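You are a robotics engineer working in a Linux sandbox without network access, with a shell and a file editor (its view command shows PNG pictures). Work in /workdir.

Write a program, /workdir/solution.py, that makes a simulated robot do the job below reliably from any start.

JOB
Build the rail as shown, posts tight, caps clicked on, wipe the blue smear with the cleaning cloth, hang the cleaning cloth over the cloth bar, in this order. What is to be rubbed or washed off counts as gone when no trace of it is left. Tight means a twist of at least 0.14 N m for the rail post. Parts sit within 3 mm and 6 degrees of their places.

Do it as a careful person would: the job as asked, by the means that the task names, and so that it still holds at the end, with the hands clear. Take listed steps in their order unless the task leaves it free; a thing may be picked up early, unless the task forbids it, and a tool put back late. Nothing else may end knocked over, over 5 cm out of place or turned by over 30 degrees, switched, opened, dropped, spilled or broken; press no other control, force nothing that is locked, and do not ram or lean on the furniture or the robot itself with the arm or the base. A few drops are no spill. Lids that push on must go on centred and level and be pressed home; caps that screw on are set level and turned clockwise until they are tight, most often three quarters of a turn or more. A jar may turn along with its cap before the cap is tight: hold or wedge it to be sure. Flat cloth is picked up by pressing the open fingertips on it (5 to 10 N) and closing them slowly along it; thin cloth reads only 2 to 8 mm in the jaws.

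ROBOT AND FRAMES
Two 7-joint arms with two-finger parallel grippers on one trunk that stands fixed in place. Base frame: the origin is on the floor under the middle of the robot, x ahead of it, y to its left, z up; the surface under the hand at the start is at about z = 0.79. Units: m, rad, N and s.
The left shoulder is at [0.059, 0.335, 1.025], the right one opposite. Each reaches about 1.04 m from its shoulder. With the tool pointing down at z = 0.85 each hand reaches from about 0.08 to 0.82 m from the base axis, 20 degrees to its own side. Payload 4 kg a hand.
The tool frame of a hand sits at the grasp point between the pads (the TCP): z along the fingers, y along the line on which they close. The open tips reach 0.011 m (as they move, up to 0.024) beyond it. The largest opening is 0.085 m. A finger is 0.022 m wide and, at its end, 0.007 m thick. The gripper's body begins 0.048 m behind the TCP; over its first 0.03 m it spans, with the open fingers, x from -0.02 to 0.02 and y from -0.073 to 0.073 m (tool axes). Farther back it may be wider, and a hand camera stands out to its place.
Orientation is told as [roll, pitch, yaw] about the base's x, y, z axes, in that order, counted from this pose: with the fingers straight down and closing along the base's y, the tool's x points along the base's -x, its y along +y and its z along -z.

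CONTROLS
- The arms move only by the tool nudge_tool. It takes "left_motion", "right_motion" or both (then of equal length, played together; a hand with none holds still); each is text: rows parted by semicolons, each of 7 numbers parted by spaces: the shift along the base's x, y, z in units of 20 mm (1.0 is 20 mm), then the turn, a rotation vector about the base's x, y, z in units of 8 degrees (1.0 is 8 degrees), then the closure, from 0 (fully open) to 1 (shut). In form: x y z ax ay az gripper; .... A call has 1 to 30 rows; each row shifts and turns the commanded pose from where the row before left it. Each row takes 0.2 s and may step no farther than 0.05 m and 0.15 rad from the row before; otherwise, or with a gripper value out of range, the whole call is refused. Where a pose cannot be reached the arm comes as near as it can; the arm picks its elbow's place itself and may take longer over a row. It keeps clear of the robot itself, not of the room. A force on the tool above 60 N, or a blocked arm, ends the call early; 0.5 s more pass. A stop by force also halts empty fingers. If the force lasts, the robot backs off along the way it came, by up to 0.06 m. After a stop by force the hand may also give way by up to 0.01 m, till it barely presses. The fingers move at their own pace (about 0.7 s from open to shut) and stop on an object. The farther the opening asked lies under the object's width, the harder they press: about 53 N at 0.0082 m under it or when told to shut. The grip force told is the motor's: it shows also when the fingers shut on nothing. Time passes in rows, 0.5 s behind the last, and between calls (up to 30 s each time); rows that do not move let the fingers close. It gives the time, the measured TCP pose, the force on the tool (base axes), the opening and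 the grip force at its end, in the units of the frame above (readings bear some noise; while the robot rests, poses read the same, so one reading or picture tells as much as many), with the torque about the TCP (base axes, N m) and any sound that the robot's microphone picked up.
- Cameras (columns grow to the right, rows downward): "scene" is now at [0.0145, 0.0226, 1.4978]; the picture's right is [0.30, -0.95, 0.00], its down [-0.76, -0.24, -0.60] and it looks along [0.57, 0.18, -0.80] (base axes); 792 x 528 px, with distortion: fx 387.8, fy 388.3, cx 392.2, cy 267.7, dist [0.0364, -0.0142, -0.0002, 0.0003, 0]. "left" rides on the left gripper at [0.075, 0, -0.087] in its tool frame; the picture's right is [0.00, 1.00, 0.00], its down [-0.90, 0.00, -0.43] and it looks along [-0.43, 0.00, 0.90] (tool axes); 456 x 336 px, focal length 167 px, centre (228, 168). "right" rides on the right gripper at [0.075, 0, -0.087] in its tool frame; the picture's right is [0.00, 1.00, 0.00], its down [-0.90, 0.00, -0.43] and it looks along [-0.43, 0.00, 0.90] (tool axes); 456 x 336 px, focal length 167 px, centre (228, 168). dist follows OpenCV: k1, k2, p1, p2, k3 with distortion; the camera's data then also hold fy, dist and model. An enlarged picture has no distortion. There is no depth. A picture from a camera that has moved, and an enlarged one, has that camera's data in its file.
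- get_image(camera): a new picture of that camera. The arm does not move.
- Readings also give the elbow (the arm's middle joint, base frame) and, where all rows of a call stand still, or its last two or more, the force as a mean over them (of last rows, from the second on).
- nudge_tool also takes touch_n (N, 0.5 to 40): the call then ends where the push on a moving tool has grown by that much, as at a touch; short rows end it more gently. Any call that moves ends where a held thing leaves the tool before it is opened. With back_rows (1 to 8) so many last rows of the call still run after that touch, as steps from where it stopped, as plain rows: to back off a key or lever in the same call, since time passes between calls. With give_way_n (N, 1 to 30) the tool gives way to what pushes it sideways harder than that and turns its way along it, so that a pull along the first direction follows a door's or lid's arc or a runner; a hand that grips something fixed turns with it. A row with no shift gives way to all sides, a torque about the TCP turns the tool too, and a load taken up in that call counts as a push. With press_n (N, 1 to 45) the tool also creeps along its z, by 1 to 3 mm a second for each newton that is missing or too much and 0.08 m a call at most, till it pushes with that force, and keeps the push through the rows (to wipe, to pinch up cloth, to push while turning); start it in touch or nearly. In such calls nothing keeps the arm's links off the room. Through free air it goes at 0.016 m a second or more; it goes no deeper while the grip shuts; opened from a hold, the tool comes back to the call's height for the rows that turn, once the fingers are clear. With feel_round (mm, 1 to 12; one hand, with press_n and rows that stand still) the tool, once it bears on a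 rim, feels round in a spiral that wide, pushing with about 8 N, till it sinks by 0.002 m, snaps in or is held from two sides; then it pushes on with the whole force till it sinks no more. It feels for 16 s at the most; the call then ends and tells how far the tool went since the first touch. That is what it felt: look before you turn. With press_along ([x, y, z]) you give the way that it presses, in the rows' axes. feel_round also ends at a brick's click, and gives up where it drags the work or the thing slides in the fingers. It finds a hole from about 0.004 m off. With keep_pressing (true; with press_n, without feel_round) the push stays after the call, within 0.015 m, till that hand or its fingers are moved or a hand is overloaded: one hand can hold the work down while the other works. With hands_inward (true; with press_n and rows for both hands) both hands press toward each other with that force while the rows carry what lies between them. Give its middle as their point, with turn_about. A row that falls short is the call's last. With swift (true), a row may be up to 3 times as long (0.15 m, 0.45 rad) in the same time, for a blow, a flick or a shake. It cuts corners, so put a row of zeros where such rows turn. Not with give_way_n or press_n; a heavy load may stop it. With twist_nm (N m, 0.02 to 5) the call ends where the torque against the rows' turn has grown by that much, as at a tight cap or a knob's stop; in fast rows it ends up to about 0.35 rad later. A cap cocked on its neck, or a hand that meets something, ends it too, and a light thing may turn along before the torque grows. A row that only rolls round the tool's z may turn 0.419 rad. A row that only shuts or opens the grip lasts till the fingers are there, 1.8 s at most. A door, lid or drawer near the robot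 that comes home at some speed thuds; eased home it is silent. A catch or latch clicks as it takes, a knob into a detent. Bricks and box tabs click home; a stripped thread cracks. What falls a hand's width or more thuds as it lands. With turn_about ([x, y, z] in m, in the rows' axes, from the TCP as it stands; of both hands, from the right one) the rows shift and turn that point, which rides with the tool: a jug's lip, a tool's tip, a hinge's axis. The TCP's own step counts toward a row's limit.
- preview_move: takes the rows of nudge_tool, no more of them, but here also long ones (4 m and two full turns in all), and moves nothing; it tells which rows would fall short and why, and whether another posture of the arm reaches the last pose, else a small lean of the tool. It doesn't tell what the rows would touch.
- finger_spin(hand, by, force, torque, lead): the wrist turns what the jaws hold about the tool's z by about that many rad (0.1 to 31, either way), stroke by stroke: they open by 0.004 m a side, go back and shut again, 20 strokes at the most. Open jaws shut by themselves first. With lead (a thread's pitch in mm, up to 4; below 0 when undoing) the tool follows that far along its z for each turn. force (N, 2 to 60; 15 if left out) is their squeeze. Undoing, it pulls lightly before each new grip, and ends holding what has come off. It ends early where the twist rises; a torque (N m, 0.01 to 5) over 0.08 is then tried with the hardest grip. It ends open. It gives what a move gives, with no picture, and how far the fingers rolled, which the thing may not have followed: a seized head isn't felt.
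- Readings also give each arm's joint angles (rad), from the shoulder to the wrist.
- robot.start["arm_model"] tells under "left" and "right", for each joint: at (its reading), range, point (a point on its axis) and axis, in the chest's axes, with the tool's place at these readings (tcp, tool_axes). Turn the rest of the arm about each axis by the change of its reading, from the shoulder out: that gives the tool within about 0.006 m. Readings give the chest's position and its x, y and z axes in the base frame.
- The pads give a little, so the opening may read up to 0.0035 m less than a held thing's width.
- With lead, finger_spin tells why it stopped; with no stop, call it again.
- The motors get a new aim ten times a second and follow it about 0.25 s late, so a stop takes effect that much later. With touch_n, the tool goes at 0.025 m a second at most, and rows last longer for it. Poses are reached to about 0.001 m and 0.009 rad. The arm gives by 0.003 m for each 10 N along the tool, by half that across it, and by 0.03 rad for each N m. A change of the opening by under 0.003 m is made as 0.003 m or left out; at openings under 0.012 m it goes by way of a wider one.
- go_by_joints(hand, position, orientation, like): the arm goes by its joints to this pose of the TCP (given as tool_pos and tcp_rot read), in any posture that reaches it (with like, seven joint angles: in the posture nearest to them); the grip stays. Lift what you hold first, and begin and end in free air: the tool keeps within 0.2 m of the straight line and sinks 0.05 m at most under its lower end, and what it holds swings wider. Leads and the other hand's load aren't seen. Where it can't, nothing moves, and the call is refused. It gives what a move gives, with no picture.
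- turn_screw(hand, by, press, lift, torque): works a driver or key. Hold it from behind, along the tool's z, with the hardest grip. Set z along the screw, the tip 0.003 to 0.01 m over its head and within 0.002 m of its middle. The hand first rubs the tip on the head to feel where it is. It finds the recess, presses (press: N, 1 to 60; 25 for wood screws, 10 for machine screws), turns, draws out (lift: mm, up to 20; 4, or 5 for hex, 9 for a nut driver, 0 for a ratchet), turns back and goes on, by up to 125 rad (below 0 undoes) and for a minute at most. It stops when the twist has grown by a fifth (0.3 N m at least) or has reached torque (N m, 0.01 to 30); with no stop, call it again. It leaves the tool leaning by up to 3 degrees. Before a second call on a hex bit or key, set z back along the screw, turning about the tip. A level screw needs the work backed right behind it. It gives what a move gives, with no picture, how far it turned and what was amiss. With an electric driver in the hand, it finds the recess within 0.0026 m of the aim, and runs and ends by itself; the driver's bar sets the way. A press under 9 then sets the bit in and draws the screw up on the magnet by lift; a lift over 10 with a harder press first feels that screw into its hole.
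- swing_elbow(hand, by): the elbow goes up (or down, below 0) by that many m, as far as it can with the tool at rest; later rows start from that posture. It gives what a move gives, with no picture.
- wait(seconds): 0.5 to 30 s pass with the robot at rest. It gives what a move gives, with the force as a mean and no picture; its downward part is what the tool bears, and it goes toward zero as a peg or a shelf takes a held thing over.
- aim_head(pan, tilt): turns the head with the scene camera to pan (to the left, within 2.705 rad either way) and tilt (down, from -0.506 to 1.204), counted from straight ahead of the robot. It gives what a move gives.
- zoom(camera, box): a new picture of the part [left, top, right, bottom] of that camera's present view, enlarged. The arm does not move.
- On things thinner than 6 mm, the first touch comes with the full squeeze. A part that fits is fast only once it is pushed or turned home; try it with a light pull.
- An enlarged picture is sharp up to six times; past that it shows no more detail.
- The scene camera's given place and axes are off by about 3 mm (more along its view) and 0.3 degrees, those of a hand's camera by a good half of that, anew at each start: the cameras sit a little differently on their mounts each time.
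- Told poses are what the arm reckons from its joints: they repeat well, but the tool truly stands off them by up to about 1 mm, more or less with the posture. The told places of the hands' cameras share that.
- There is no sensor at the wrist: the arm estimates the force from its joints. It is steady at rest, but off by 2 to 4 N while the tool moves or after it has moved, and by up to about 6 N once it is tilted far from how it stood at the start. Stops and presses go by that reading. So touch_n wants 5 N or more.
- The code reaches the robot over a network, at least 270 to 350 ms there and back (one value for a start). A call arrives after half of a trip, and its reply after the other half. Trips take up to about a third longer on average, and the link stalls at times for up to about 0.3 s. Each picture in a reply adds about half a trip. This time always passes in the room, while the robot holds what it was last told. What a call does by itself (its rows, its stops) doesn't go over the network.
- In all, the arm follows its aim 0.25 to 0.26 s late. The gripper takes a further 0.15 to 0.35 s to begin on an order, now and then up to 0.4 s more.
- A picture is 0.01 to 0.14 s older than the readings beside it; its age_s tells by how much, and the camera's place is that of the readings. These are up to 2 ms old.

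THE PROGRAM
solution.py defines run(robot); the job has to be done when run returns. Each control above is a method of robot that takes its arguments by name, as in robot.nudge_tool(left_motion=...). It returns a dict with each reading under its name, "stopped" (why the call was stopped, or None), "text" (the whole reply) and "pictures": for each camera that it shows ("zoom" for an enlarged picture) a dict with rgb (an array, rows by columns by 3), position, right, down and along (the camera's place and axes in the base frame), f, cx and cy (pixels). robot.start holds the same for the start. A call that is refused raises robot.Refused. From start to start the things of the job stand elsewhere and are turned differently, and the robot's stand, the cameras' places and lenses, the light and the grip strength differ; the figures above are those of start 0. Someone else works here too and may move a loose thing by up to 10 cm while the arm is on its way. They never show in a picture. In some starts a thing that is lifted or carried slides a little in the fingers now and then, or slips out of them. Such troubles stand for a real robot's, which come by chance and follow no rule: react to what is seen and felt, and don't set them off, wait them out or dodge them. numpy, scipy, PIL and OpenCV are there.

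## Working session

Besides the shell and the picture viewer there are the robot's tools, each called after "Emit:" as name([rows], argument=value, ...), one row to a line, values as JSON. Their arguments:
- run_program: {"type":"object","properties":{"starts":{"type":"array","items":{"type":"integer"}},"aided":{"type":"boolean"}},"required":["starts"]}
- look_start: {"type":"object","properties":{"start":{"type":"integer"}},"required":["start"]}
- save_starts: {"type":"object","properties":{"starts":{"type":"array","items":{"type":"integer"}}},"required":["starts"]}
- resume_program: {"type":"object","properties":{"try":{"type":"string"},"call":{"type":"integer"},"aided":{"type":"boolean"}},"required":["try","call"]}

Start 0 reads:
time: 0.0
left_tool_pos: [0.4594, 0.29, 1.1034]
left_tcp_rot: [0.0, 0.0, 0.0]
left_ft_force: [0.0, 0.0, 0.0]
left_ft_torque: [0.0, 0.0, 0.0]
left_width: 0.0852
left_grasp_force: 0.1
left_joint angles: [-0.117, 0.225, -0.278, 1.428, 0.061, 1.497, 2.985]
left_elbow: [0.1511, 0.3459, 1.4351]
right_tool_pos: [0.4284, -0.1683, 1.1074]
right_tcp_rot: [0.002, -0.002, 0.0]
right_ft_force: [0.0, 0.0, 0.0]
right_ft_torque: [0.0, 0.0, 0.0]
right_width: 0.0852
right_grasp_force: 0.0
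right_joint angles: [-0.178, 0.302, -0.82, 1.401, 0.22, 1.529, 2.513]
right_elbow: [0.177, -0.3592, 1.4278]
chest position: [-0.0, 0.0001, 1.0248]
chest axes: [[1.0, -0.0002, 0.0], [0.0002, 1.0, 0.0], [0.0, 0.0, 1.0]]
head pan, tilt: [0.311, 0.927]
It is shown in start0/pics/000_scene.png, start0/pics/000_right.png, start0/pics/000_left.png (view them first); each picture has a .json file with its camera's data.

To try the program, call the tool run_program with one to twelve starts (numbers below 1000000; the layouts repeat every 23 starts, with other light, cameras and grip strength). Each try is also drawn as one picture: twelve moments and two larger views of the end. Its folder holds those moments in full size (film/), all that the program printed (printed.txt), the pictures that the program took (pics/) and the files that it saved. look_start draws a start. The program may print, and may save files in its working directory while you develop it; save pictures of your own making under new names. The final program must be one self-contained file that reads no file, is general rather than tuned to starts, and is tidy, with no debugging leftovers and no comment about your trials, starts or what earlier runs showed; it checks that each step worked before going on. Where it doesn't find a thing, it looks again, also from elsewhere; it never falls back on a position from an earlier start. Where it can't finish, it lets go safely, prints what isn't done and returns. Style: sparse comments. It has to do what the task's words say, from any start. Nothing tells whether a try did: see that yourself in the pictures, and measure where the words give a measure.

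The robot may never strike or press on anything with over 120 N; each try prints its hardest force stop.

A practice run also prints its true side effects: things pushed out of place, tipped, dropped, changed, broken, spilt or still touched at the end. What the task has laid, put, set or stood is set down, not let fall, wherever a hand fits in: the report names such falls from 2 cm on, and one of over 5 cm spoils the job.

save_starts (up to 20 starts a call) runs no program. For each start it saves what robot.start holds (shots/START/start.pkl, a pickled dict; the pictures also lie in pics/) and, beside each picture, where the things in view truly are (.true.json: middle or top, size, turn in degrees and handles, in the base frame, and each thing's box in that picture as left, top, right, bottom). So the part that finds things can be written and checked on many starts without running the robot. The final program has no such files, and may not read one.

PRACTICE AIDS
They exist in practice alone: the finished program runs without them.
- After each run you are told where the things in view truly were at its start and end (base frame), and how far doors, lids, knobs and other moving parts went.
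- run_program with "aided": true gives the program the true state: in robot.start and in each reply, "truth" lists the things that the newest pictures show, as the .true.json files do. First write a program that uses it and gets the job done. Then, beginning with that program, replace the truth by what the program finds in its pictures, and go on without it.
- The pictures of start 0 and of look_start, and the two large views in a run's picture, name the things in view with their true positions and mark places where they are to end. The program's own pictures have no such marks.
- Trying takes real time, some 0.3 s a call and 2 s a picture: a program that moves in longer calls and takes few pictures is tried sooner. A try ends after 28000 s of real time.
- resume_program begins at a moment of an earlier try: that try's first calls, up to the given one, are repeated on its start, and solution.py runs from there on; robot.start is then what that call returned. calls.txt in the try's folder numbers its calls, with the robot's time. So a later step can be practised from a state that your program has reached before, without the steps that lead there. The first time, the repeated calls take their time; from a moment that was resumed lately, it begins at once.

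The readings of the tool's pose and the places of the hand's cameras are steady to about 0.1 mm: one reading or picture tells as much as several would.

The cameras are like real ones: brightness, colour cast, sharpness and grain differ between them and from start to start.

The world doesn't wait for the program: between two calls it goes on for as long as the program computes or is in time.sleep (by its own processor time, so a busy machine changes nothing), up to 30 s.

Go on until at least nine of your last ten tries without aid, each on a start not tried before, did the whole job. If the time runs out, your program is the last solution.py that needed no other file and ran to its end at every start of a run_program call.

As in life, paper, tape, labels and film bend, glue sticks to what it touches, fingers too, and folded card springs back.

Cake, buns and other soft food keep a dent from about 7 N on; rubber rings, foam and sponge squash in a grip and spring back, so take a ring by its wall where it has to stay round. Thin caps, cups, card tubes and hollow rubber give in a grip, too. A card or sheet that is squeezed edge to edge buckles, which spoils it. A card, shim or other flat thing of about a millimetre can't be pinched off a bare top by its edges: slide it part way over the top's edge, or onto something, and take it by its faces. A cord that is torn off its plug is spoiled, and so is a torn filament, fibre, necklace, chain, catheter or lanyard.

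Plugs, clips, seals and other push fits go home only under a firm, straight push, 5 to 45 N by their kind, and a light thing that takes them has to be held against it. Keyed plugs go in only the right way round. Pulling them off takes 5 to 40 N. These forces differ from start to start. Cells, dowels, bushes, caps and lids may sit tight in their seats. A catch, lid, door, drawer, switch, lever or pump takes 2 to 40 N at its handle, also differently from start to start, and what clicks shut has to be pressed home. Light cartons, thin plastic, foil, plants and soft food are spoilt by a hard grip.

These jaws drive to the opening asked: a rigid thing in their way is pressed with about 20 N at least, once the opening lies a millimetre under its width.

```bash
cd /workdir; ls -laR . | head -50; cat start0/pics/*.json
```

```text
.:
total 16
drwxr-xr-x  4 agent agent 4096 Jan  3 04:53 .
drwxr-xr-x 22 root  root  4096 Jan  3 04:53 ..
drwxr-xr-x  2 agent agent 4096 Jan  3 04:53 pics
drwxr-xr-x  3 agent agent 4096 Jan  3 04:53 start0

./pics:
total 8
drwxr-xr-x 2 agent agent 4096 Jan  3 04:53 .
drwxr-xr-x 4 agent agent 4096 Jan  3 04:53 ..

./start0:
total 12
drwxr-xr-x 3 agent agent 4096 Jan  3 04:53 .
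drwxr-xr-x 4 agent agent 4096 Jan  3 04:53 ..
drwxr-xr-x 2 agent agent 4096 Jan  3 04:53 pics

./start0/pics:
total 996
drwxr-xr-x 2 agent agent   4096 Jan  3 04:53 .
drwxr-xr-x 3 agent agent   4096 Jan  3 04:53 ..
-rw-r--r-- 1 agent agent    195 Jan  1  1970 000_left.json
-rw-r--r-- 1 agent agent 192052 Jan  1  1970 000_left.png
-rw-r--r-- 1 agent agent    194 Jan  1  1970 000_right.json
-rw-r--r-- 1 agent agent 201954 Jan  1  1970 000_right.png
-rw-r--r-- 1 agent agent    268 Jan  1  1970 000_scene.json
-rw-r--r-- 1 agent agent 599095 Jan  1  1970 000_scene.png
{"position": [0.3839, 0.2904, 1.1926], "right": [0.0001, 1.0, -0.001], "down": [0.9026, 0.0003, 0.4304], "along": [0.4304, -0.0009, -0.9026], "f": 167.3, "cx": 228.0, "cy": 168.0, "age_s": 0.087}{"position": [0.3531, -0.1673, 1.1948], "right": [-0.0007, 1.0, 0.0006], "down": [0.902, 0.0004, 0.4317], "along": [0.4317, 0.0008, -0.902], "f": 167.3, "cx": 228.0, "cy": 168.0, "age_s": 0.072}{"position": [0.0145, 0.0226, 1.4978], "right": [0.305, -0.9524, 0.0], "down": [-0.7619, -0.244, -0.6], "along": [0.5714, 0.183, -0.8], "f": 387.8, "cx": 392.2, "cy": 267.7, "fy": 388.3, "dist": [0.0364, -0.0142, -0.0002, 0.0003, 0], "model": "radial", "age_s": 0.087}
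```

View /workdir/start0/pics/000_scene.png

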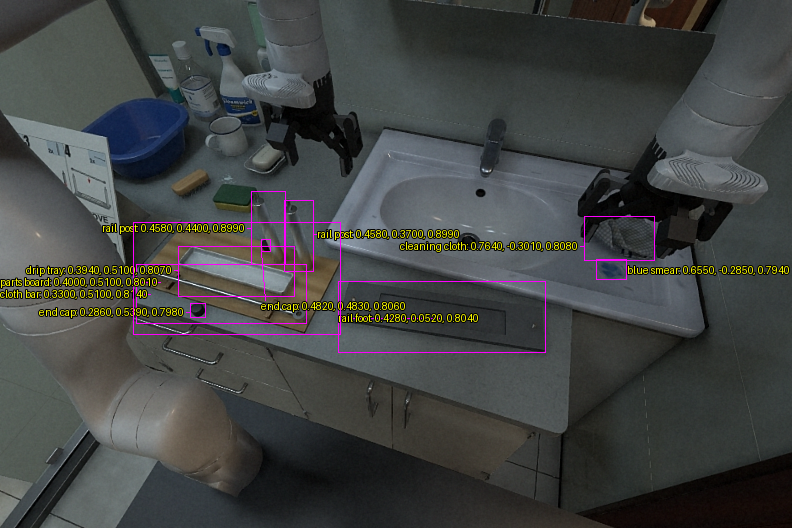

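View /workdir/start0/pics/000_right.png

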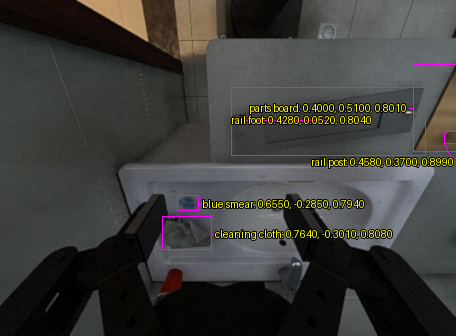

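View /workdir/start0/pics/000_left.png

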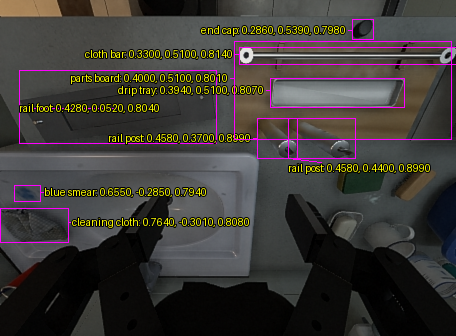

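Emit:
save_starts(starts=[0,1,2,3,4,5,6,7,8,9,10,11])

```text
shots/0: start.pkl, pics/000_scene.true.json, pics/000_right.true.json, pics/000_left.true.json
shots/1: start.pkl, pics/000_scene.true.json, pics/000_right.true.json, pics/000_left.true.json
shots/2: start.pkl, pics/000_scene.true.json, pics/000_right.true.json, pics/000_left.true.json
shots/3: start.pkl, pics/000_scene.true.json, pics/000_right.true.json, pics/000_left.true.json
shots/4: start.pkl, pics/000_scene.true.json, pics/000_right.true.json, pics/000_left.true.json
shots/5: start.pkl, pics/000_scene.true.json, pics/000_right.true.json, pics/000_left.true.json
shots/6: start.pkl, pics/000_scene.true.json, pics/000_right.true.json, pics/000_left.true.json
shots/7: start.pkl, pics/000_scene.true.json, pics/000_right.true.json, pics/000_left.true.json
shots/8: start.pkl, pics/000_scene.true.json, pics/000_right.true.json, pics/000_left.true.json
shots/9: start.pkl, pics/000_scene.true.json, pics/000_right.true.json, pics/000_left.true.json
shots/10: start.pkl, pics/000_scene.true.json, pics/000_right.true.json, pics/000_left.true.json
shots/11: start.pkl, pics/000_scene.true.json, pics/000_right.true.json, pics/000_left.true.json
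```

```bash
cd /workdir; nproc; free -g; python3 -V; python3 -c "import cv2,scipy,numpy;print(cv2.__version__,scipy.__version__,numpy.__version__)"; pip list 2>/dev/null | head -50
```

```text
2
               total        used        free      shared  buff/cache   available
Mem:               3           0           3           0           0           3
Swap:              0           0           0
Python 3.13.15
4.12.0 1.16.1 2.3.5
```

Emit:
save_starts(starts=[12,13,14,15,16,17,18,19,20,21,22])

```text
shots/12: start.pkl, pics/000_scene.true.json, pics/000_right.true.json, pics/000_left.true.json
shots/13: start.pkl, pics/000_scene.true.json, pics/000_right.true.json, pics/000_left.true.json
shots/14: start.pkl, pics/000_scene.true.json, pics/000_right.true.json, pics/000_left.true.json
shots/15: start.pkl, pics/000_scene.true.json, pics/000_right.true.json, pics/000_left.true.json
shots/16: start.pkl, pics/000_scene.true.json, pics/000_right.true.json, pics/000_left.true.json
shots/17: start.pkl, pics/000_scene.true.json, pics/000_right.true.json, pics/000_left.true.json
shots/18: start.pkl, pics/000_scene.true.json, pics/000_right.true.json, pics/000_left.true.json
shots/19: start.pkl, pics/000_scene.true.json, pics/000_right.true.json, pics/000_left.true.json
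shots/20: start.pkl, pics/000_scene.true.json, pics/000_right.true.json, pics/000_left.true.json
shots/21: start.pkl, pics/000_scene.true.json, pics/000_right.true.json, pics/000_left.true.json
shots/22: start.pkl, pics/000_scene.true.json, pics/000_right.true.json, pics/000_left.true.json
```

```bash
cd /workdir; ls -R shots/0; cat shots/0/pics/000_scene.true.json; python3 -c "
import pickle
s=pickle.load(open('shots/0/start.pkl','rb'))
for k,v in s.items():
    if k!='pictures': print(repr(k),':',v)
for k,v in s['pictures'].items(): print(k,{a:(b if a!='rgb' else b.shape) for a,b in v.items()})
"
```

```text
shots/0:
pics
start.pkl

shots/0/pics:
000_left.json
000_left.png
000_left.true.json
000_right.json
000_right.png
000_right.true.json
000_scene.json
000_scene.png
000_scene.true.json
{"time_s": 0.0, "things": [{"name": "rail foot", "centre": [0.428, 0.052, 0.804], "size": [0.412, 0.096, 0.028], "yaw": -82.0, "tilt": 0, "foot_top_z": [0.79, 0.818], "box": [338, 281, 545, 352]}, {"name": "cloth bar", "centre": [0.33, 0.51, 0.814], "size": [0.395, 0.023, 0.012], "yaw": -90.0, "tilt": 0, "foot_top_z": [0.808, 0.82], "box": [136, 264, 306, 323]}, {"name": "drip tray", "centre": [0.394, 0.51, 0.807], "size": [0.26, 0.054, 0.018], "yaw": -90.0, "tilt": 0, "foot_top_z": [0.798, 0.816], "box": [178, 246, 294, 296]}, {"name": "rail post", "centre": [0.458, 0.44, 0.899], "size": [0.025, 0.025, 0.203], "yaw": -90.0, "tilt": 0, "foot_top_z": [0.798, 1.001], "box": [251, 191, 285, 264]}, {"name": "end cap", "centre": [0.482, 0.483, 0.806], "size": [0.025, 0.025, 0.017], "yaw": -96.0, "tilt": 0, "foot_top_z": [0.798, 0.815], "box": [261, 239, 270, 251]}, {"name": "rail post", "centre": [0.458, 0.37, 0.899], "size": [0.025, 0.025, 0.203], "yaw": -90.0, "tilt": 0, "foot_top_z": [0.798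, 1.001], "box": [284, 200, 313, 271]}, {"name": "end cap", "centre": [0.286, 0.539, 0.798], "size": [0.025, 0.025, 0.017], "yaw": 90.0, "tilt": 0, "foot_top_z": [0.79, 0.807], "box": [190, 303, 205, 317]}, {"name": "cleaning cloth", "centre": [0.764, -0.301, 0.808], "corners": [[0.819, -0.366, 0.802], [0.822, -0.229, 0.81], [0.758, -0.227, 0.813], [0.709, -0.367, 0.806]], "top_z": 0.848, "own_corners": [[0.797, -0.313, 0.801], [0.784, -0.337, 0.812], [0.721, -0.325, 0.81], [0.714, -0.312, 0.798]], "lies_open": 0.15, "box": [584, 216, 654, 260]}, {"name": "blue smear", "centre": [0.655, -0.285, 0.794], "size": [0.065, 0.045, 0.001], "yaw": -90.0, "tilt": 0, "foot_top_z": [0.794, 0.795], "box": [596, 259, 626, 279]}, {"name": "parts board", "centre": [0.4, 0.51, 0.801], "size": [0.41, 0.19, 0.022], "yaw": -90.0, "tilt": 0, "foot_top_z": [0.79, 0.812], "box": [133, 222, 340, 334]}]}'stopped' : None
'text' : time: 0.0
left_tool_pos: [0.4594, 0.29, 1.1034]
left_tcp_rot: [0.0, 0.0, 0.0]
left_ft_force: [0.0, 0.0, 0.0]
left_ft_torque: [0.0, 0.0, 0.0]
left_width: 0.0852
left_grasp_force: 0.1
left_joint angles: [-0.117, 0.225, -0.278, 1.428, 0.061, 1.497, 2.985]
left_elbow: [0.1511, 0.3459, 1.4351]
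right_tool_pos: [0.4284, -0.1683, 1.1074]
right_tcp_rot: [0.002, -0.002, 0.0]
right_ft_force: [0.0, 0.0, 0.0]
right_ft_torque: [0.0, 0.0, 0.0]
right_width: 0.0852
right_grasp_force: 0.0
right_joint angles: [-0.178, 0.302, -0.82, 1.401, 0.22, 1.529, 2.513]
right_elbow: [0.177, -0.3592, 1.4278]
chest position: [-0.0, 0.0001, 1.0248]
chest axes: [[1.0, -0.0002, 0.0], [0.0002, 1.0, 0.0], [0.0, 0.0, 1.0]]
head pan, tilt: [0.311, 0.927]
'time' : 0.0
'left_tool_pos' : [0.4594, 0.29, 1.1034]
'left_tcp_rot' : [0.0, 0.0, 0.0]
'left_ft_force' : [0.0, 0.0, 0.0]
'left_ft_torque' : [0.0, 0.0, 0.0]
'left_width' : 0.0852
'left_grasp_force' : 0.1
'left_joint angles' : [-0.117, 0.225, -0.278, 1.428, 0.061, 1.497, 2.985]
'left_elbow' : [0.1511, 0.3459, 1.4351]
'right_tool_pos' : [0.4284, -0.1683, 1.1074]
'right_tcp_rot' : [0.002, -0.002, 0.0]
'right_ft_force' : [0.0, 0.0, 0.0]
'right_ft_torque' : [0.0, 0.0, 0.0]
'right_width' : 0.0852
'right_grasp_force' : 0.0
'right_joint angles' : [-0.178, 0.302, -0.82, 1.401, 0.22, 1.529, 2.513]
'right_elbow' : [0.177, -0.3592, 1.4278]
'chest position' : [-0.0, 0.0001, 1.0248]
'chest axes' : [[1.0, -0.0002, 0.0], [0.0002, 1.0, 0.0], [0.0, 0.0, 1.0]]
'head pan, tilt' : [0.311, 0.927]
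'arm_model' : {'left': {'at': [-0.11641, 0.22462, -0.27698, 1.42716, 0.06109, 1.49784, 2.98381], 'range': [[-3.05433, 3.05433], [-2.19911, 2.19911], [-3.05433, 3.05433], [0.03491, 2.53073], [-3.05433, 3.05433], [-2.04204, 2.04204], [-3.05433, 3.05433]], 'point': [[0.06, 0.33, -0.1284], [0.0594, 0.3353, 0.0], [0.1052, 0.3471, 0.2051], [0.1508, 0.3463, 0.4106], [0.3551, 0.3072, 0.3958], [0.4594, 0.2903, 0.3881], [0.4594, 0.2902, 0.2207]], 'axis': [[0.0, 0.0, -1.0], [-0.1162, 0.9932, 0.0], [0.2213, 0.0259, 0.9749], [0.1531, 0.9863, -0.0609], [0.9849, -0.1573, -0.0726], [0.1578, 0.9875, -0.0001], [0.0002, -0.0001, -1.0]], 'slides': [False, False, False, False, False, False, False], 'tcp': [0.4594, 0.2901, 0.0786], 'tool_axes': [[-1.0, 0.0006, -0.0002], [0.0006, 1.0, -0.0001], [0.0002, -0.0001, -1.0]]}, 'right': {'at': [-0.17802, 0.30194, -0.82083, 1.40202, 0.21939, 1.52926, 2.51345], 'range': [[-3.05433, 3.05433], [-2.19911, 2.19911], [-3.05433, 3.05433], [0.03491, 2.53073], [-3.05433, 3.05433], [-2.04204, 2.04204], [-3.05433, 3.05433]], 'point': [[0.06, -0.33, -0.1284], [0.0591, -0.3353, 0.0], [0.1195, -0.3526, 0.2009], [0.1774, -0.3587, 0.4031], [0.3423, -0.2311, 0.3963], [0.4278, -0.1687, 0.3921], [0.428, -0.1684, 0.2247]], 'axis': [[0.0, 0.0, 1.0], [0.177, 0.9842, 0.0], [-0.2926, 0.0526, -0.9548], [-0.5669, 0.7945, 0.2176], [-0.8082, -0.5875, 0.0394], [-0.588, 0.8089, 0.0001], [-0.0016, -0.0013, 1.0]], 'slides': [False, False, False, False, False, False, False], 'tcp': [0.4282, -0.1682, 0.0826], 'tool_axes': [[-1.0, -0.0003, -0.0016], [-0.0004, 1.0, 0.0013], [0.0016, 0.0013, -1.0]]}}
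scene {'position': array([0.0145, 0.0226, 1.4978]), 'right': array([ 0.305 , -0.9524,  0.    ]), 'down': array([-0.7619, -0.244 , -0.6   ]), 'along': array([ 0.5714,  0.183 , -0.8   ]), 'f': 387.8, 'cx': 392.2, 'cy': 267.7, 'fy': 388.3, 'dist': array([ 0.0364, -0.0142, -0.0002,  0.0003,  0.    ]), 'model': 'radial', 'age_s': 0.087, 'rgb': (528, 792, 3)}
right {'position': array([ 0.3531, -0.1673,  1.1948]), 'right': array([-7.e-04,  1.e+00,  6.e-04]), 'down': array([9.020e-01, 4.000e-04, 4.317e-01]), 'along': array([ 4.317e-01,  8.000e-04, -9.020e-01]), 'f': 167.3, 'cx': 228.0, 'cy': 168.0, 'age_s': 0.072, 'rgb': (336, 456, 3)}
left {'position': array([0.3839, 0.2904, 1.1926]), 'right': array([ 1.e-04,  1.e+00, -1.e-03]), 'down': array([9.026e-01, 3.000e-04, 4.304e-01]), 'along': array([ 4.304e-01, -9.000e-04, -9.026e-01]), 'f': 167.3, 'cx': 228.0, 'cy': 168.0, 'age_s': 0.087, 'rgb': (336, 456, 3)}
```

```bash
cd /workdir; cat > tr.py <<'E'
import json,pickle
def truth(i):
    T={}
    for c in ['scene','left','right']:
        for t in json.load(open(f'shots/{i}/pics/000_{c}.true.json'))['things']:
            T[(t['name'],tuple(t['centre']))]=t
    return list(T.values())
if __name__=='__main__':
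  for i in range(23):
    s=pickle.load(open(f'shots/{i}/start.pkl','rb'))
    print(i,s['left_tool_pos'],s['right_tool_pos'],s['head pan, tilt'],s['chest position'])
    for t in sorted(truth(i),key=lambda t:t['name']):
        print('   ',t['name'],t['centre'],t.get('size'),t.get('yaw'),t.get('tilt') or '',t.get('lies_open') or '',t.get('top_z') or '')
E
python3 tr.py | tr -d ',[]' | sed 's/None//g' | head -150
python3 -c "
from PIL import Image
for k in range(4):
    M=Image.new('RGB',(792*2,528*3))
    for j in range(6):
        i=k*6+j
        if i<23: M.paste(Image.open(f'shots/{i}/pics/000_scene.png'),(792*(j%2),528*(j//2)))
    M.save(f'/tmp/m{k}.png')
"
```

```text
0 0.4594 0.29 1.1034 0.4284 -0.1683 1.1074 0.311 0.927 -0.0 0.0001 1.0248
    blue smear 0.655 -0.285 0.794 0.065 0.045 0.001 -90.0   
    cleaning cloth 0.764 -0.301 0.808    0.15 0.848
    cloth bar 0.33 0.51 0.814 0.395 0.023 0.012 -90.0   
    drip tray 0.394 0.51 0.807 0.26 0.054 0.018 -90.0   
    end cap 0.482 0.483 0.806 0.025 0.025 0.017 -96.0   
    end cap 0.286 0.539 0.798 0.025 0.025 0.017 90.0   
    parts board 0.4 0.51 0.801 0.41 0.19 0.022 -90.0   
    rail foot 0.428 0.052 0.804 0.412 0.096 0.028 -82.0   
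    rail post 0.458 0.44 0.899 0.025 0.025 0.203 -90.0   
    rail post 0.458 0.37 0.899 0.025 0.025 0.203 -90.0   
1 0.4234 0.178 1.099 0.4695 -0.2745 1.0846 0.161 0.96 -0.0 0.0001 1.0248
    blue smear 0.655 -0.385 0.794 0.065 0.045 0.001 -90.0   
    cleaning cloth 0.764 -0.401 0.808    0.15 0.848
    cloth bar 0.321 0.407 0.814 0.395 0.023 0.012 -89.0   
    drip tray 0.385 0.408 0.807 0.26 0.054 0.018 -89.0   
    end cap 0.497 0.553 0.802 0.025 0.025 0.017 -94.0 86  
    end cap 0.494 0.426 0.803 0.025 0.025 0.017 -96.0 28  
    parts board 0.391 0.409 0.801 0.41 0.19 0.022 -89.0   
    rail foot 0.402 -0.063 0.804 0.412 0.096 0.028 94.0   
    rail post 0.451 0.34 0.899 0.025 0.025 0.203 -89.0   
    rail post 0.452 0.27 0.899 0.025 0.025 0.203 -89.0   
2 0.4544 0.0712 1.0453 0.4361 -0.325 1.1211 0.138 0.963 0.0 -0.0 1.0248
    blue smear 0.655 -0.435 0.794 0.065 0.045 0.001 -90.0   
    cleaning cloth 0.764 -0.451 0.808    0.15 0.848
    cloth bar 0.33 0.36 0.814 0.395 0.023 0.012 -90.0   
    drip tray 0.394 0.36 0.807 0.26 0.054 0.018 -90.0   
    end cap 0.481 0.452 0.806 0.025 0.025 0.017 -4.0   
    end cap 0.463 0.174 0.806 0.025 0.025 0.017 149.0   
    parts board 0.4 0.36 0.801 0.41 0.19 0.022 -90.0   
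    rail foot 0.417 -0.119 0.804 0.412 0.096 0.028 -94.0   
    rail post 0.458 0.29 0.899 0.025 0.025 0.203 -90.0   
    rail post 0.458 0.22 0.899 0.025 0.025 0.203 -90.0   
3 0.4525 0.0816 1.0635 0.4431 -0.3142 1.1138 0.129 0.949 -0.0001 0.0001 1.0248
    blue smear 0.705 -0.435 0.794 0.065 0.045 0.001 -90.0   
    cleaning cloth 0.814 -0.451 0.808    0.15 0.848
    cloth bar 0.388 0.354 0.814 0.395 0.023 0.012 -88.0   
    drip tray 0.452 0.356 0.807 0.26 0.054 0.018 -88.0   
    end cap 0.559 0.176 0.806 0.025 0.025 0.017 98.0   
    end cap 0.562 0.376 0.803 0.025 0.025 0.017 -45.0 27  
    parts board 0.458 0.356 0.801 0.41 0.19 0.022 -88.0   
    rail foot 0.45 -0.102 0.804 0.412 0.096 0.028 -71.0   
    rail post 0.518 0.288 0.899 0.025 0.025 0.203 -88.0   
    rail post 0.521 0.218 0.899 0.025 0.025 0.203 -88.0   
4 0.4658 0.2799 1.0877 0.4439 -0.1182 1.052 0.311 0.878 0.0001 -0.0 1.0249
    blue smear 0.705 -0.285 0.794 0.065 0.045 0.001 -90.0   
    cleaning cloth 0.814 -0.301 0.808    0.15 0.848
    cloth bar 0.38 0.51 0.814 0.395 0.023 0.012 -90.0   
    drip tray 0.441 0.413 0.807 0.26 0.054 0.018 87.0   
    end cap 0.335 0.567 0.798 0.025 0.025 0.017 -67.0   
    end cap 0.509 0.624 0.806 0.025 0.025 0.017 54.0   
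    parts board 0.45 0.51 0.801 0.41 0.19 0.022 -90.0   
    rail foot 0.455 0.046 0.804 0.412 0.096 0.028 87.0   
    rail post 0.508 0.44 0.899 0.025 0.025 0.203 -90.0   
    rail post 0.508 0.37 0.899 0.025 0.025 0.203 -90.0   
5 0.4424 0.1247 1.1263 0.478 -0.2595 1.074 0.084 0.88 0.0002 0.0 1.0249
    blue smear 0.705 -0.435 0.794 0.065 0.045 0.001 -90.0   
    cleaning cloth 0.814 -0.451 0.808    0.15 0.848
    cloth bar 0.38 0.36 0.814 0.395 0.023 0.012 -90.0   
    drip tray 0.444 0.36 0.807 0.26 0.054 0.018 -90.0   
    end cap 0.562 0.321 0.798 0.025 0.025 0.017 -141.0   
    end cap 0.465 0.192 0.806 0.025 0.025 0.017 167.0   
    parts board 0.45 0.36 0.801 0.41 0.19 0.022 -90.0   
    rail foot 0.457 -0.122 0.804 0.412 0.096 0.028 97.0   
    rail post 0.508 0.29 0.899 0.025 0.025 0.203 -90.0   
    rail post 0.508 0.22 0.899 0.025 0.025 0.203 -90.0   
6 0.4523 0.0826 1.0783 0.4771 -0.2604 1.0412 0.037 0.932 0.0001 -0.0001 1.0247
    blue smear 0.705 -0.435 0.794 0.065 0.045 0.001 -90.0   
    cleaning cloth 0.814 -0.451 0.808    0.15 0.848
    cloth bar 0.38 0.36 0.814 0.395 0.023 0.012 -90.0   
    drip tray 0.444 0.36 0.807 0.26 0.054 0.018 -90.0   
    end cap 0.562 0.406 0.798 0.025 0.025 0.017 -122.0   
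    end cap 0.488 0.146 0.803 0.025 0.025 0.017 -7.0 28  
    parts board 0.45 0.36 0.801 0.41 0.19 0.022 -90.0   
    rail foot 0.436 -0.132 0.804 0.412 0.096 0.028 68.0   
    rail post 0.508 0.29 0.899 0.025 0.025 0.203 -90.0   
    rail post 0.508 0.22 0.899 0.025 0.025 0.203 -90.0   
7 0.4385 0.1396 1.0603 0.4193 -0.1886 1.0979 0.243 0.946 -0.0 0.0001 1.0247
    blue smear 0.705 -0.335 0.794 0.065 0.045 0.001 -90.0   
    cleaning cloth 0.814 -0.351 0.808    0.15 0.848
    cloth bar 0.38 0.46 0.814 0.395 0.023 0.012 -90.0   
    drip tray 0.444 0.46 0.807 0.26 0.054 0.018 -90.0   
    end cap 0.339 0.411 0.798 0.025 0.025 0.017 114.0   
    end cap 0.481 0.246 0.803 0.025 0.025 0.017 -71.0 27  
    parts board 0.45 0.46 0.801 0.41 0.19 0.022 -90.0   
    rail foot 0.463 -0.01 0.804 0.412 0.096 0.028 -102.0   
    rail post 0.508 0.39 0.899 0.025 0.025 0.203 -90.0   
    rail post 0.508 0.32 0.899 0.025 0.025 0.203 -90.0   
8 0.4383 0.1386 1.1244 0.3868 -0.2495 1.1123 0.215 0.997 0.0 -0.0001 1.0246
    blue smear 0.655 -0.385 0.794 0.065 0.045 0.001 -90.0   
    cleaning cloth 0.764 -0.401 0.808    0.15 0.848
    cloth bar 0.33 0.41 0.814 0.395 0.023 0.012 -90.0   
    drip tray 0.394 0.41 0.807 0.26 0.054 0.018 -90.0   
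    end cap 0.386 0.231 0.806 0.025 0.025 0.017 -57.0   
    end cap 0.452 0.498 0.806 0.025 0.025 0.017 86.0   
    parts board 0.4 0.41 0.801 0.41 0.19 0.022 -90.0   
    rail foot 0.401 -0.042 0.804 0.412 0.096 0.028 -99.0   
    rail post 0.458 0.34 0.899 0.025 0.025 0.203 -90.0   
    rail post 0.458 0.27 0.899 0.025 0.025 0.203 -90.0   
9 0.433 0.1549 1.1191 0.4687 -0.2753 1.091 0.141 0.934 -0.0001 0.0 1.0248
    blue smear 0.655 -0.385 0.794 0.065 0.045 0.001 -90.0   
    cleaning cloth 0.764 -0.401 0.808    0.15 0.848
    cloth bar 0.33 0.41 0.814 0.395 0.023 0.012 -90.0   
    drip tray 0.394 0.41 0.807 0.26 0.054 0.018 -90.0   
    end cap 0.452 0.561 0.806 0.025 0.025 0.017 96.0   
    end cap 0.514 0.475 0.798 0.025 0.025 0.017 -31.0   
    parts board 0.4 0.41 0.801 0.41 0.19 0.022 -90.0   
    rail foot 0.389 -0.057 0.804 0.412 0.096 0.028 -94.0   
    rail post 0.458 0.34 0.899 0.025 0.025 0.203 -90.0   
    rail post 0.458 0.27 0.899 0.025 0.025 0.203 -90.0   
10 0.4366 0.1441 1.0743 0.449 -0.3068 1.1103 0.154 0.955 -0.0 0.0 1.0248
    blue smear 0.705 -0.435 0.794 0.065 0.045 0.001 -90.0   
    cleaning cloth 0.814 -0.451 0.808    0.15 0.848
    cloth bar 0.369 0.356 0.814 0.395 0.023 0.012 -89.0   
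    drip tray 0.433 0.358 0.807 0.26 0.054 0.018 -89.0   
    end cap 0.548 0.397 0.798 0.025 0.025 0.017 17.0   
    end cap 0.544 0.504 0.798 0.025 0.025 0.017 -70.0   
    parts board 0.439 0.358 0.801 0.41 0.19 0.022 -89.0   
    rail foot 0.434 -0.122 0.804 0.412 0.096 0.028 89.0   
    rail post 0.499 0.289 0.899 0.025 0.025 0.203 -89.0   
    rail post 0.5 0.219 0.899 0.025 0.025 0.203 -89.0   
11 0.4536 0.0762 1.0573 0.4663 -0.4196 1.055 0.026 0.944 0.0 0.0 1.0246
    blue smear 0.655 -0.485 0.794 0.065 0.045 0.001 -90.0   
    cleaning cloth 0.764 -0.501 0.808    0.15 0.848
    cloth bar 0.317 0.315 0.814 0.395 0.023 0.012 -91.0   
    drip tray 0.381 0.314 0.807 0.26 0.054 0.018 -91.0   
    end cap 0.492 0.417 0.803 0.025 0.025 0.017 -1.0 28  
    end cap 0.452 0.07 0.798 0.025 0.025 0.017 -132.0 180  
    parts board 0.387 0.314 0.801 0.41 0.19 0.022 -91.0   
    rail foot 0.41 -0.157 0.804 0.412 0.096 0.028 -79.0   
    rail post 0.444 0.243 0.899 0.025 0.025 0.203 -91.0   
    rail post 0.444 0.173 0.899 0.025 0.025 0.203 -91.0   
12 0.4424 0.1288 1.0857 0.4915 -0.2325 1.0489 0.195 0.948 0.0001 0.0001 1.0247
    blue smear 0.655 -0.385 0.794 0.065 0.045 0.001 -90.0   
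    cleaning cloth 0.764 -0.401 0.808    0.15 0.848
    cloth bar 0.324 0.402 0.814 0.395 0.023 0.012 -87.0   
    drip tray 0.388 0.406 0.807 0.26 0.054 0.018 -87.0   
    end cap 0.47 0.196 0.803 0.025 0.025 0.017 -134.0 27  
    end cap 0.499 0.377 0.803 0.025 0.025 0.017 -103.0 27  
    parts board 0.394 0.406 0.801 0.41 0.19 0.022 -87.0   
    rail foot 0.435 -0.057 0.804 0.412 0.096 0.028 -94.0   
    rail post 0.455 0.339 0.899 0.025 0.025 0.203 -87.0   
    rail post 0.459 0.27 0.899 0.025 0.025 0.203 -87.0   
13 0.4459 0.1121 1.0853 0.4734 -0.267 1.0781 0.202 1.0 -0.0001 0.0001 1.0248
    blue smear 0.655 -0.385 0.794 0.065 0.045 0.001 -90.0   
    cleaning cloth 0.764 -0.401 0.808    0.15 0.848
    cloth bar 0.333 0.411 0.814 0.395 0.023 0.012 -91.0   
    drip tray 0.397 0.41 0.807 0.26 0.054 0.018 -91.0   
    end cap 0.49 0.222 0.806 0.025 0.025 0.017 -10.0   
    end cap 0.391 0.247 0.806 0.025 0.025 0.017 -80.0   
```

View /tmp/m0.png

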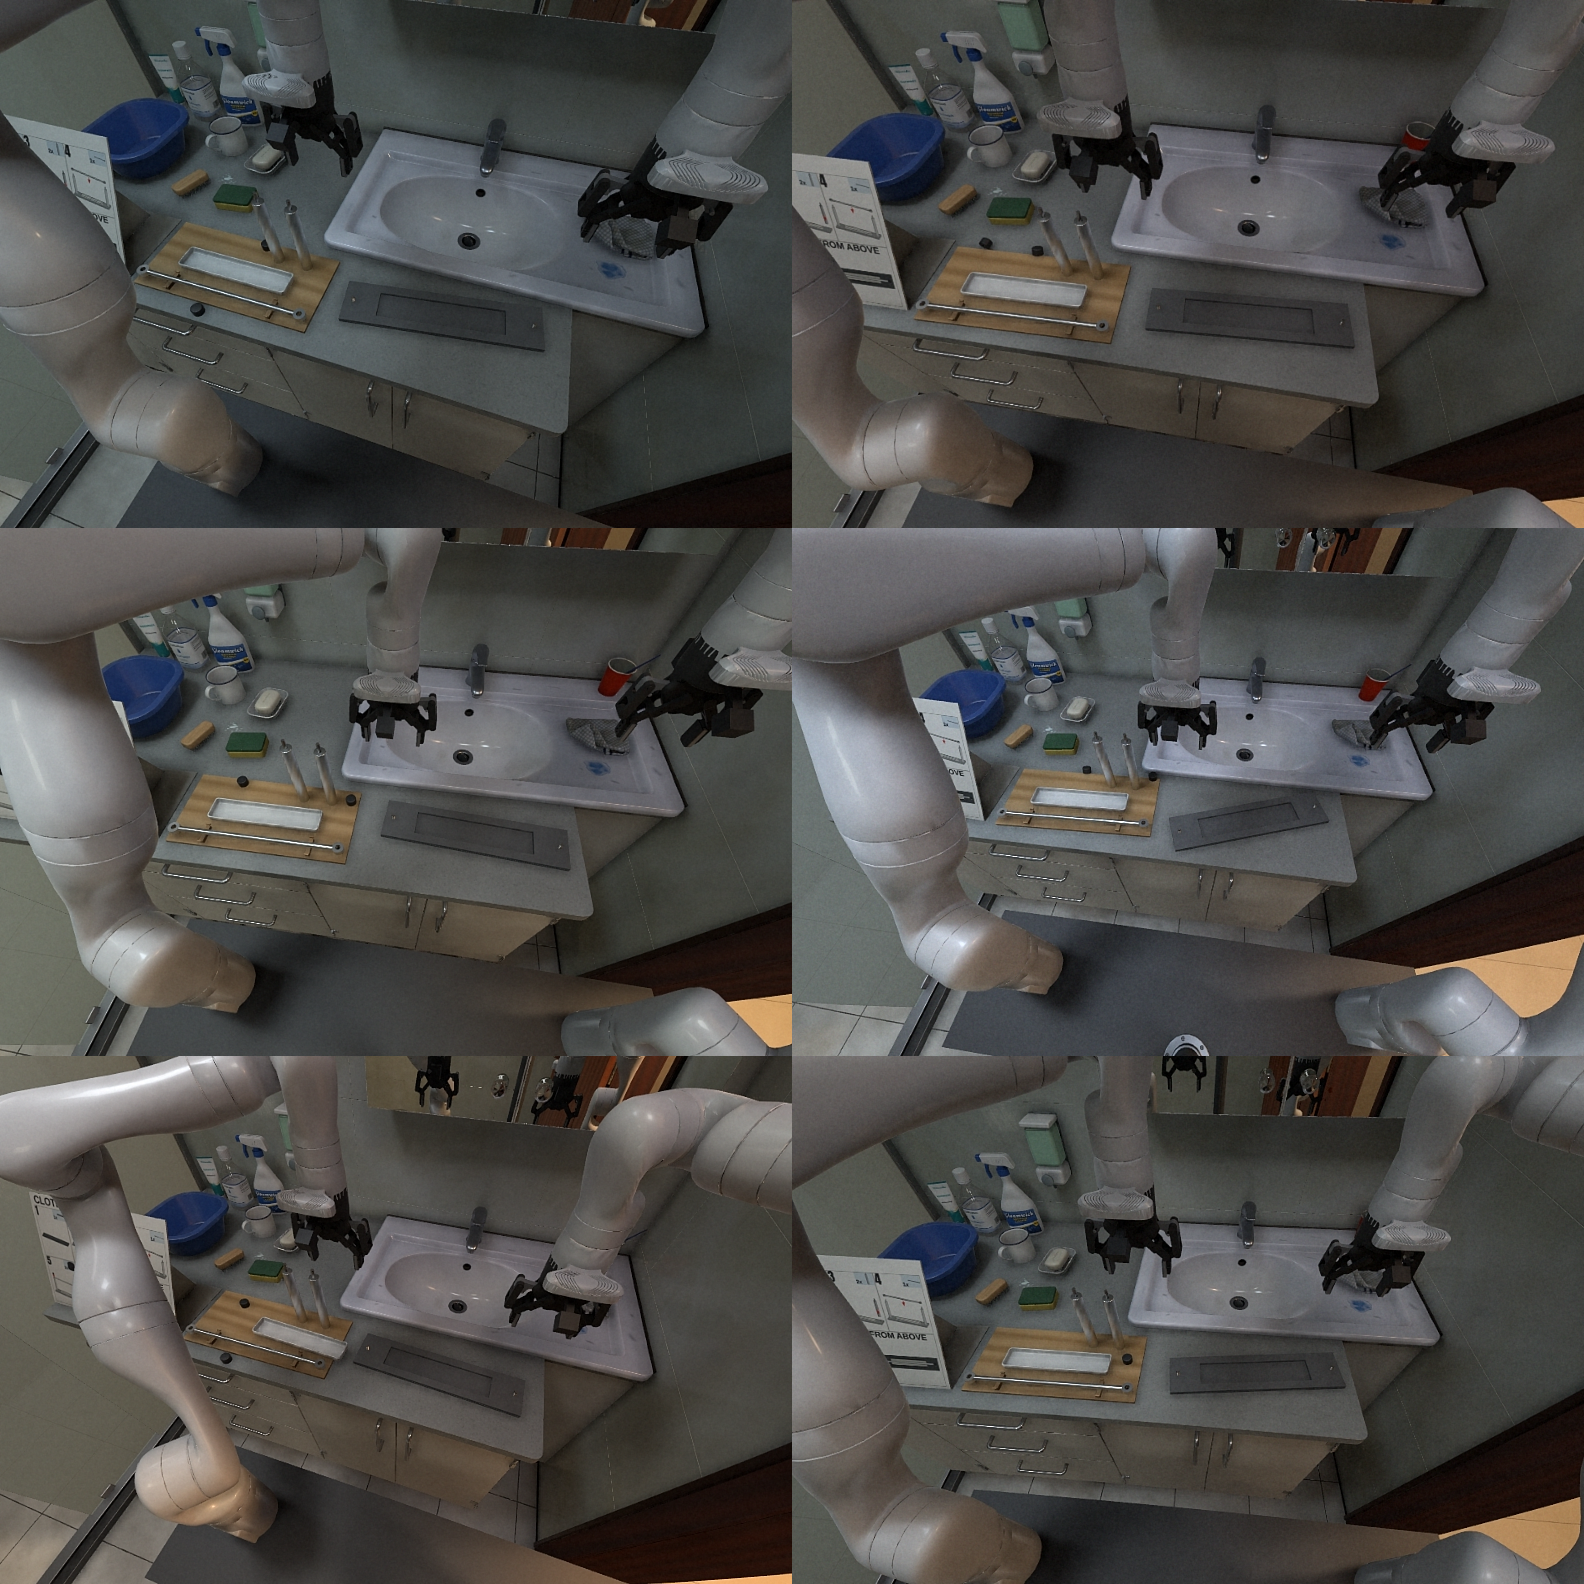

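```bash
cd /workdir; python3 tr.py | tr -d ',[]' | sed 's/None//g; s/0.025 0.025 0.017//; s/0.412 0.096 0.028//; s/0.26 0.054 0.018//; s/0.41 0.19 0.022//; s/0.395 0.023 0.012//; s/0.025 0.025 0.203//' | tail -n +144 | grep -v -e smear | cut -c1-80
cat > solution.py <<'E'
import numpy as np
def run(robot):
    r=robot.nudge_tool(left_motion=";".join(["1 1.2 0.5 0 0 0 0"]*10))
    print(r['text'])
    r=robot.aim_head(pan=0.9,tilt=0.6)
    r=robot.get_image(camera='scene')
    r=robot.zoom(camera='scene',box=[200,150,500,350])
    print(r['text'])
    r=robot.go_by_joints(hand='left',position=[0.36,0.5,1.12],orientation=[1.0,0,0])
    print(r['text'])
    r=robot.get_image(camera='left')
    r=robot.zoom(camera='left',box=[100,50,356,286])
    r=robot.get_image(camera='scene')
E
```

```text
13 0.4459 0.1121 1.0853 0.4734 -0.267 1.0781 0.202 1.0 -0.0001 0.0001 1.0248
    cleaning cloth 0.764 -0.401 0.808    0.15 0.848
    cloth bar 0.333 0.411 0.814  -91.0   
    drip tray 0.397 0.41 0.807  -91.0   
    end cap 0.49 0.222 0.806  -10.0   
    end cap 0.391 0.247 0.806  -80.0   
    parts board 0.403 0.41 0.801  -91.0   
    rail foot 0.386 -0.073 0.804  -105.0   
    rail post 0.46 0.339 0.899  -91.0   
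    rail post 0.459 0.269 0.899  -91.0   
14 0.4464 0.109 1.1041 0.4583 -0.2924 1.0944 0.103 0.983 -0.0001 -0.0001 1.0248
    cleaning cloth 0.714 -0.451 0.808    0.15 0.848
    cloth bar 0.269 0.359 0.814  -89.0   
    drip tray 0.333 0.36 0.807  -89.0   
    end cap 0.445 0.421 0.798  -54.0   
    end cap 0.371 0.145 0.803  151.0 23  
    parts board 0.339 0.36 0.801  -89.0   
    rail foot 0.333 -0.128 0.804  -102.0   
    rail post 0.398 0.292 0.899  -89.0   
    rail post 0.4 0.222 0.899  -89.0   
15 0.4407 0.1306 1.1219 0.4247 -0.1761 1.1133 0.297 1.075 -0.0 -0.0001 1.0248
    cleaning cloth 0.714 -0.351 0.808    0.15 0.848
    cloth bar 0.275 0.455 0.814  -89.0   
    drip tray 0.339 0.457 0.807  -89.0   
    end cap 0.42 0.452 0.806  -120.0   
    end cap 0.452 0.28 0.803  128.0 30  
    rail foot 0.34 -0.017 0.804  67.0   
    rail post 0.404 0.388 0.899  -89.0   
    rail post 0.406 0.318 0.899  -89.0   
16 0.4244 0.1778 1.12 0.4102 -0.2076 1.1016 0.176 1.059 0.0001 -0.0001 1.0248
    cleaning cloth 0.864 -0.351 0.808    0.15 0.848
    cloth bar 0.411 0.456 0.814  -89.0   
    drip tray 0.475 0.457 0.807  -89.0   
    end cap 0.56 0.246 0.803  57.0 27  
    end cap 0.559 0.598 0.806  -141.0   
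    parts board 0.481 0.457 0.801  -89.0   
    rail foot 0.499 -0.003 0.804  -104.0   
    rail post 0.54 0.389 0.899  -89.0   
    rail post 0.542 0.319 0.899  -89.0   
17 0.2801 0.5957 1.0523 0.4451 -0.1171 1.1155 0.29 0.941 -0.0002 -0.0001 1.0246
    cleaning cloth 0.864 -0.301 0.808    0.15 0.848
    cloth bar 0.419 0.508 0.814  -88.0   
    drip tray 0.483 0.509 0.807  -88.0   
    end cap 0.556 0.61 0.806  -68.0   
    end cap 0.557 0.5 0.806  62.0   
    leaflet 0.505 0.945 0.923 0.42 0.193 0.265 -90.0   
    parts board 0.489 0.51 0.801  -88.0   
    rail foot 0.513 0.053 0.804  -80.0   
    rail post 0.549 0.441 0.899  -88.0   
    rail post 0.551 0.371 0.899  -88.0   
18 0.4268 0.1703 1.0815 0.4257 -0.1749 1.0899 0.182 0.93 -0.0001 -0.0 1.0249
    cleaning cloth 0.814 -0.401 0.808    0.15 0.848
    cloth bar 0.38 0.41 0.814  -90.0   
    drip tray 0.444 0.41 0.807  -90.0   
    end cap 0.562 0.526 0.802  78.0 89  
    end cap 0.532 0.382 0.806  -124.0   
    parts board 0.45 0.41 0.801  -90.0   
    rail foot 0.454 -0.054 0.804  91.0   
    rail post 0.508 0.34 0.899  -90.0   
    rail post 0.508 0.27 0.899  -90.0   
19 0.4186 0.1902 1.0896 0.4138 -0.2008 1.1198 0.227 0.979 0.0 -0.0001 1.0249
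    cleaning cloth 0.764 -0.351 0.808    0.15 0.848
    cloth bar 0.319 0.46 0.814  -88.0   
    drip tray 0.383 0.461 0.807  -88.0   
    end cap 0.499 0.462 0.798  164.0   
    end cap 0.454 0.616 0.806  133.0   
    parts board 0.389 0.462 0.801  -88.0   
    rail foot 0.419 -0.016 0.804  84.0   
    rail post 0.449 0.393 0.899  -88.0   
    rail post 0.451 0.323 0.899  -88.0   
20 0.4361 0.1459 1.084 0.4272 -0.1703 1.0721 0.117 0.96 0.0001 -0.0003 1.0248
    cleaning cloth 0.814 -0.401 0.808    0.15 0.848
    cloth bar 0.38 0.41 0.814  -90.0   
    drip tray 0.444 0.41 0.807  -90.0   
    end cap 0.561 0.374 0.798  -88.0   
    end cap 0.542 0.478 0.806  -54.0   
    parts board 0.45 0.41 0.801  -90.0   
    rail foot 0.477 -0.075 0.804  -87.0   
    rail post 0.508 0.34 0.899  -90.0   
    rail post 0.508 0.27 0.899  -90.0   
21 0.3655 0.0886 1.1352 0.4147 -0.1976 1.0887 0.161 0.979 -0.0 -0.0002 1.0249
    cleaning cloth 0.764 -0.401 0.808    0.15 0.848
    cloth bar 0.329 0.41 0.814  -89.0   
    drip tray 0.393 0.412 0.807  -89.0   
    end cap 0.482 0.465 0.806  -6.0   
    end cap 0.506 0.304 0.803  155.0 25  
    rail foot 0.406 -0.039 0.804  -80.0   
    rail post 0.459 0.343 0.899  -89.0   
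    rail post 0.46 0.273 0.899  -89.0   
22 0.4377 0.1419 1.119 0.4093 -0.2095 1.1138 0.241 0.88 -0.0001 0.0001 1.0248
    cleaning cloth 0.864 -0.351 0.808    0.15 0.848
    cloth bar 0.421 0.455 0.814  -88.0   
    drip tray 0.485 0.457 0.807  -88.0   
    end cap 0.554 0.534 0.806  -103.0   
    end cap 0.583 0.246 0.803  -24.0 26  
    rail foot 0.502 -0.013 0.804  -91.0   
    rail post 0.551 0.389 0.899  -88.0   
    rail post 0.554 0.319 0.899  -88.0   
```

Emit:
run_program(starts=[5], aided=true)

```text
start 5: the program ran to its end; ended at 13 s after 8 calls; force stops 0; side effects: none; picture: runs/003_start5/film.png
truly, at the start (base frame, m): rail foot middle [0.457, -0.122, 0.804], turned 97.0 degrees; cloth bar middle [0.38, 0.36, 0.814], turned -90.0 degrees; drip tray middle [0.444, 0.36, 0.807], turned -90.0 degrees; rail post middle [0.508, 0.29, 0.899], turned -90.0 degrees; end cap middle [0.562, 0.321, 0.798], turned -141.0 degrees; rail post middle [0.508, 0.22, 0.899], turned -90.0 degrees; end cap middle [0.465, 0.192, 0.806], turned 167.0 degrees; cleaning cloth middle [0.814, -0.451, 0.808], its own corners [[0.847, -0.463, 0.801], [0.834, -0.487, 0.812], [0.771, -0.475, 0.81], [0.764, -0.462, 0.798]], 15% lying open; blue smear middle [0.705, -0.435, 0.794], turned -90.0 degrees; parts board middle [0.45, 0.36, 0.801], turned -90.0 degrees
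truly, at the end (base frame, m): rail foot middle [0.457, -0.122, 0.804], turned 97.0 degrees; cloth bar middle [0.38, 0.36, 0.814], turned -90.0 degrees; drip tray middle [0.444, 0.36, 0.807], turned -90.0 degrees; rail post middle [0.508, 0.29, 0.899], turned -90.0 degrees; end cap middle [0.562, 0.321, 0.798], turned -141.0 degrees; rail post middle [0.508, 0.22, 0.899], turned -90.0 degrees; end cap middle [0.465, 0.192, 0.806], turned 167.0 degrees; cleaning cloth middle [0.814, -0.451, 0.808], its own corners [[0.847, -0.463, 0.801], [0.834, -0.487, 0.812], [0.771, -0.475, 0.81], [0.764, -0.462, 0.798]], 15% lying open; parts board middle [0.45, 0.36, 0.801], turned -90.0 degrees; leaflet middle [0.452, 0.801, 0.923], turned -90.0 degrees; sponge middle [0.65, 0.485, 0.806]; nail brush middle [0.66, 0.625, 0.807], turned -20.0 degrees
time: 2.9
left_tool_pos: [0.5891, 0.3023, 1.1993]
left_tcp_rot: [0.0, 0.0, 0.0]
left_ft_force: [0.8, -0.8, -1.0]
left_ft_torque: [0.25, 0.07, 0.01]
left_width: 0.0853
left_grasp_force: 0.1
left_joint angles: [0.017, 0.649, -0.133, 0.435, 0.091, 2.061, 3.061]
left_elbow: [0.3139, 0.331, 1.3599]
left hand out of reach, approached as far as the arm can: row 8 (row 8: joint 6, 7 at its end (1 is at the shoulder); short by 0.021 m and 0.0 rad)
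right_tool_pos: [0.478, -0.2596, 1.074]
right_tcp_rot: [0.0, 0.0, -0.001]
right_ft_force: [-0.5, 1.8, 0.2]
right_ft_torque: [-0.21, -0.09, 0.04]
right_width: 0.0853
right_grasp_force: 0.0
right_joint angles: [-0.571, 0.52, -1.222, 1.422, 0.487, 1.531, 2.515]
right_elbow: [0.2261, -0.4481, 1.3929]
left joints allow a turn about the tool's z of: [0.0, -6.283]
chest position: [0.0002, 0.0, 1.0249]
chest axes: [[1.0, 0.0, 0.0], [0.0, 1.0, 0.0], [0.0, 0.0, 1.0]]
head pan, tilt: [0.084, 0.88]
2.63 times; it has an f, cx and cy of its own
time: 10.9
left_tool_pos: [0.3603, 0.5, 1.1202]
left_tcp_rot: [0.997, -0.002, -0.002]
left_ft_force: [-1.2, -2.8, -3.3]
left_ft_torque: [0.95, -0.19, -0.11]
left_width: 0.0853
left_grasp_force: 0.0
left_joint angles: [0.003, 0.106, -0.311, 1.984, 0.956, 1.538, 2.539]
left_elbow: [0.1032, 0.336, 1.4431]
right_tool_pos: [0.478, -0.2595, 1.074]
right_tcp_rot: [0.0, 0.0, -0.001]
right_ft_force: [1.4, -0.8, 0.4]
right_ft_torque: [0.3, 0.33, 0.12]
right_width: 0.0853
right_grasp_force: 0.1
right_joint angles: [-0.571, 0.52, -1.222, 1.422, 0.487, 1.531, 2.515]
right_elbow: [0.2261, -0.4481, 1.3929]
chest position: [0.0002, 0.0, 1.0249]
chest axes: [[1.0, 0.0, 0.0], [0.0, 1.0, 0.0], [0.0, 0.0, 1.0]]
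head pan, tilt: [0.899, 0.599]
```

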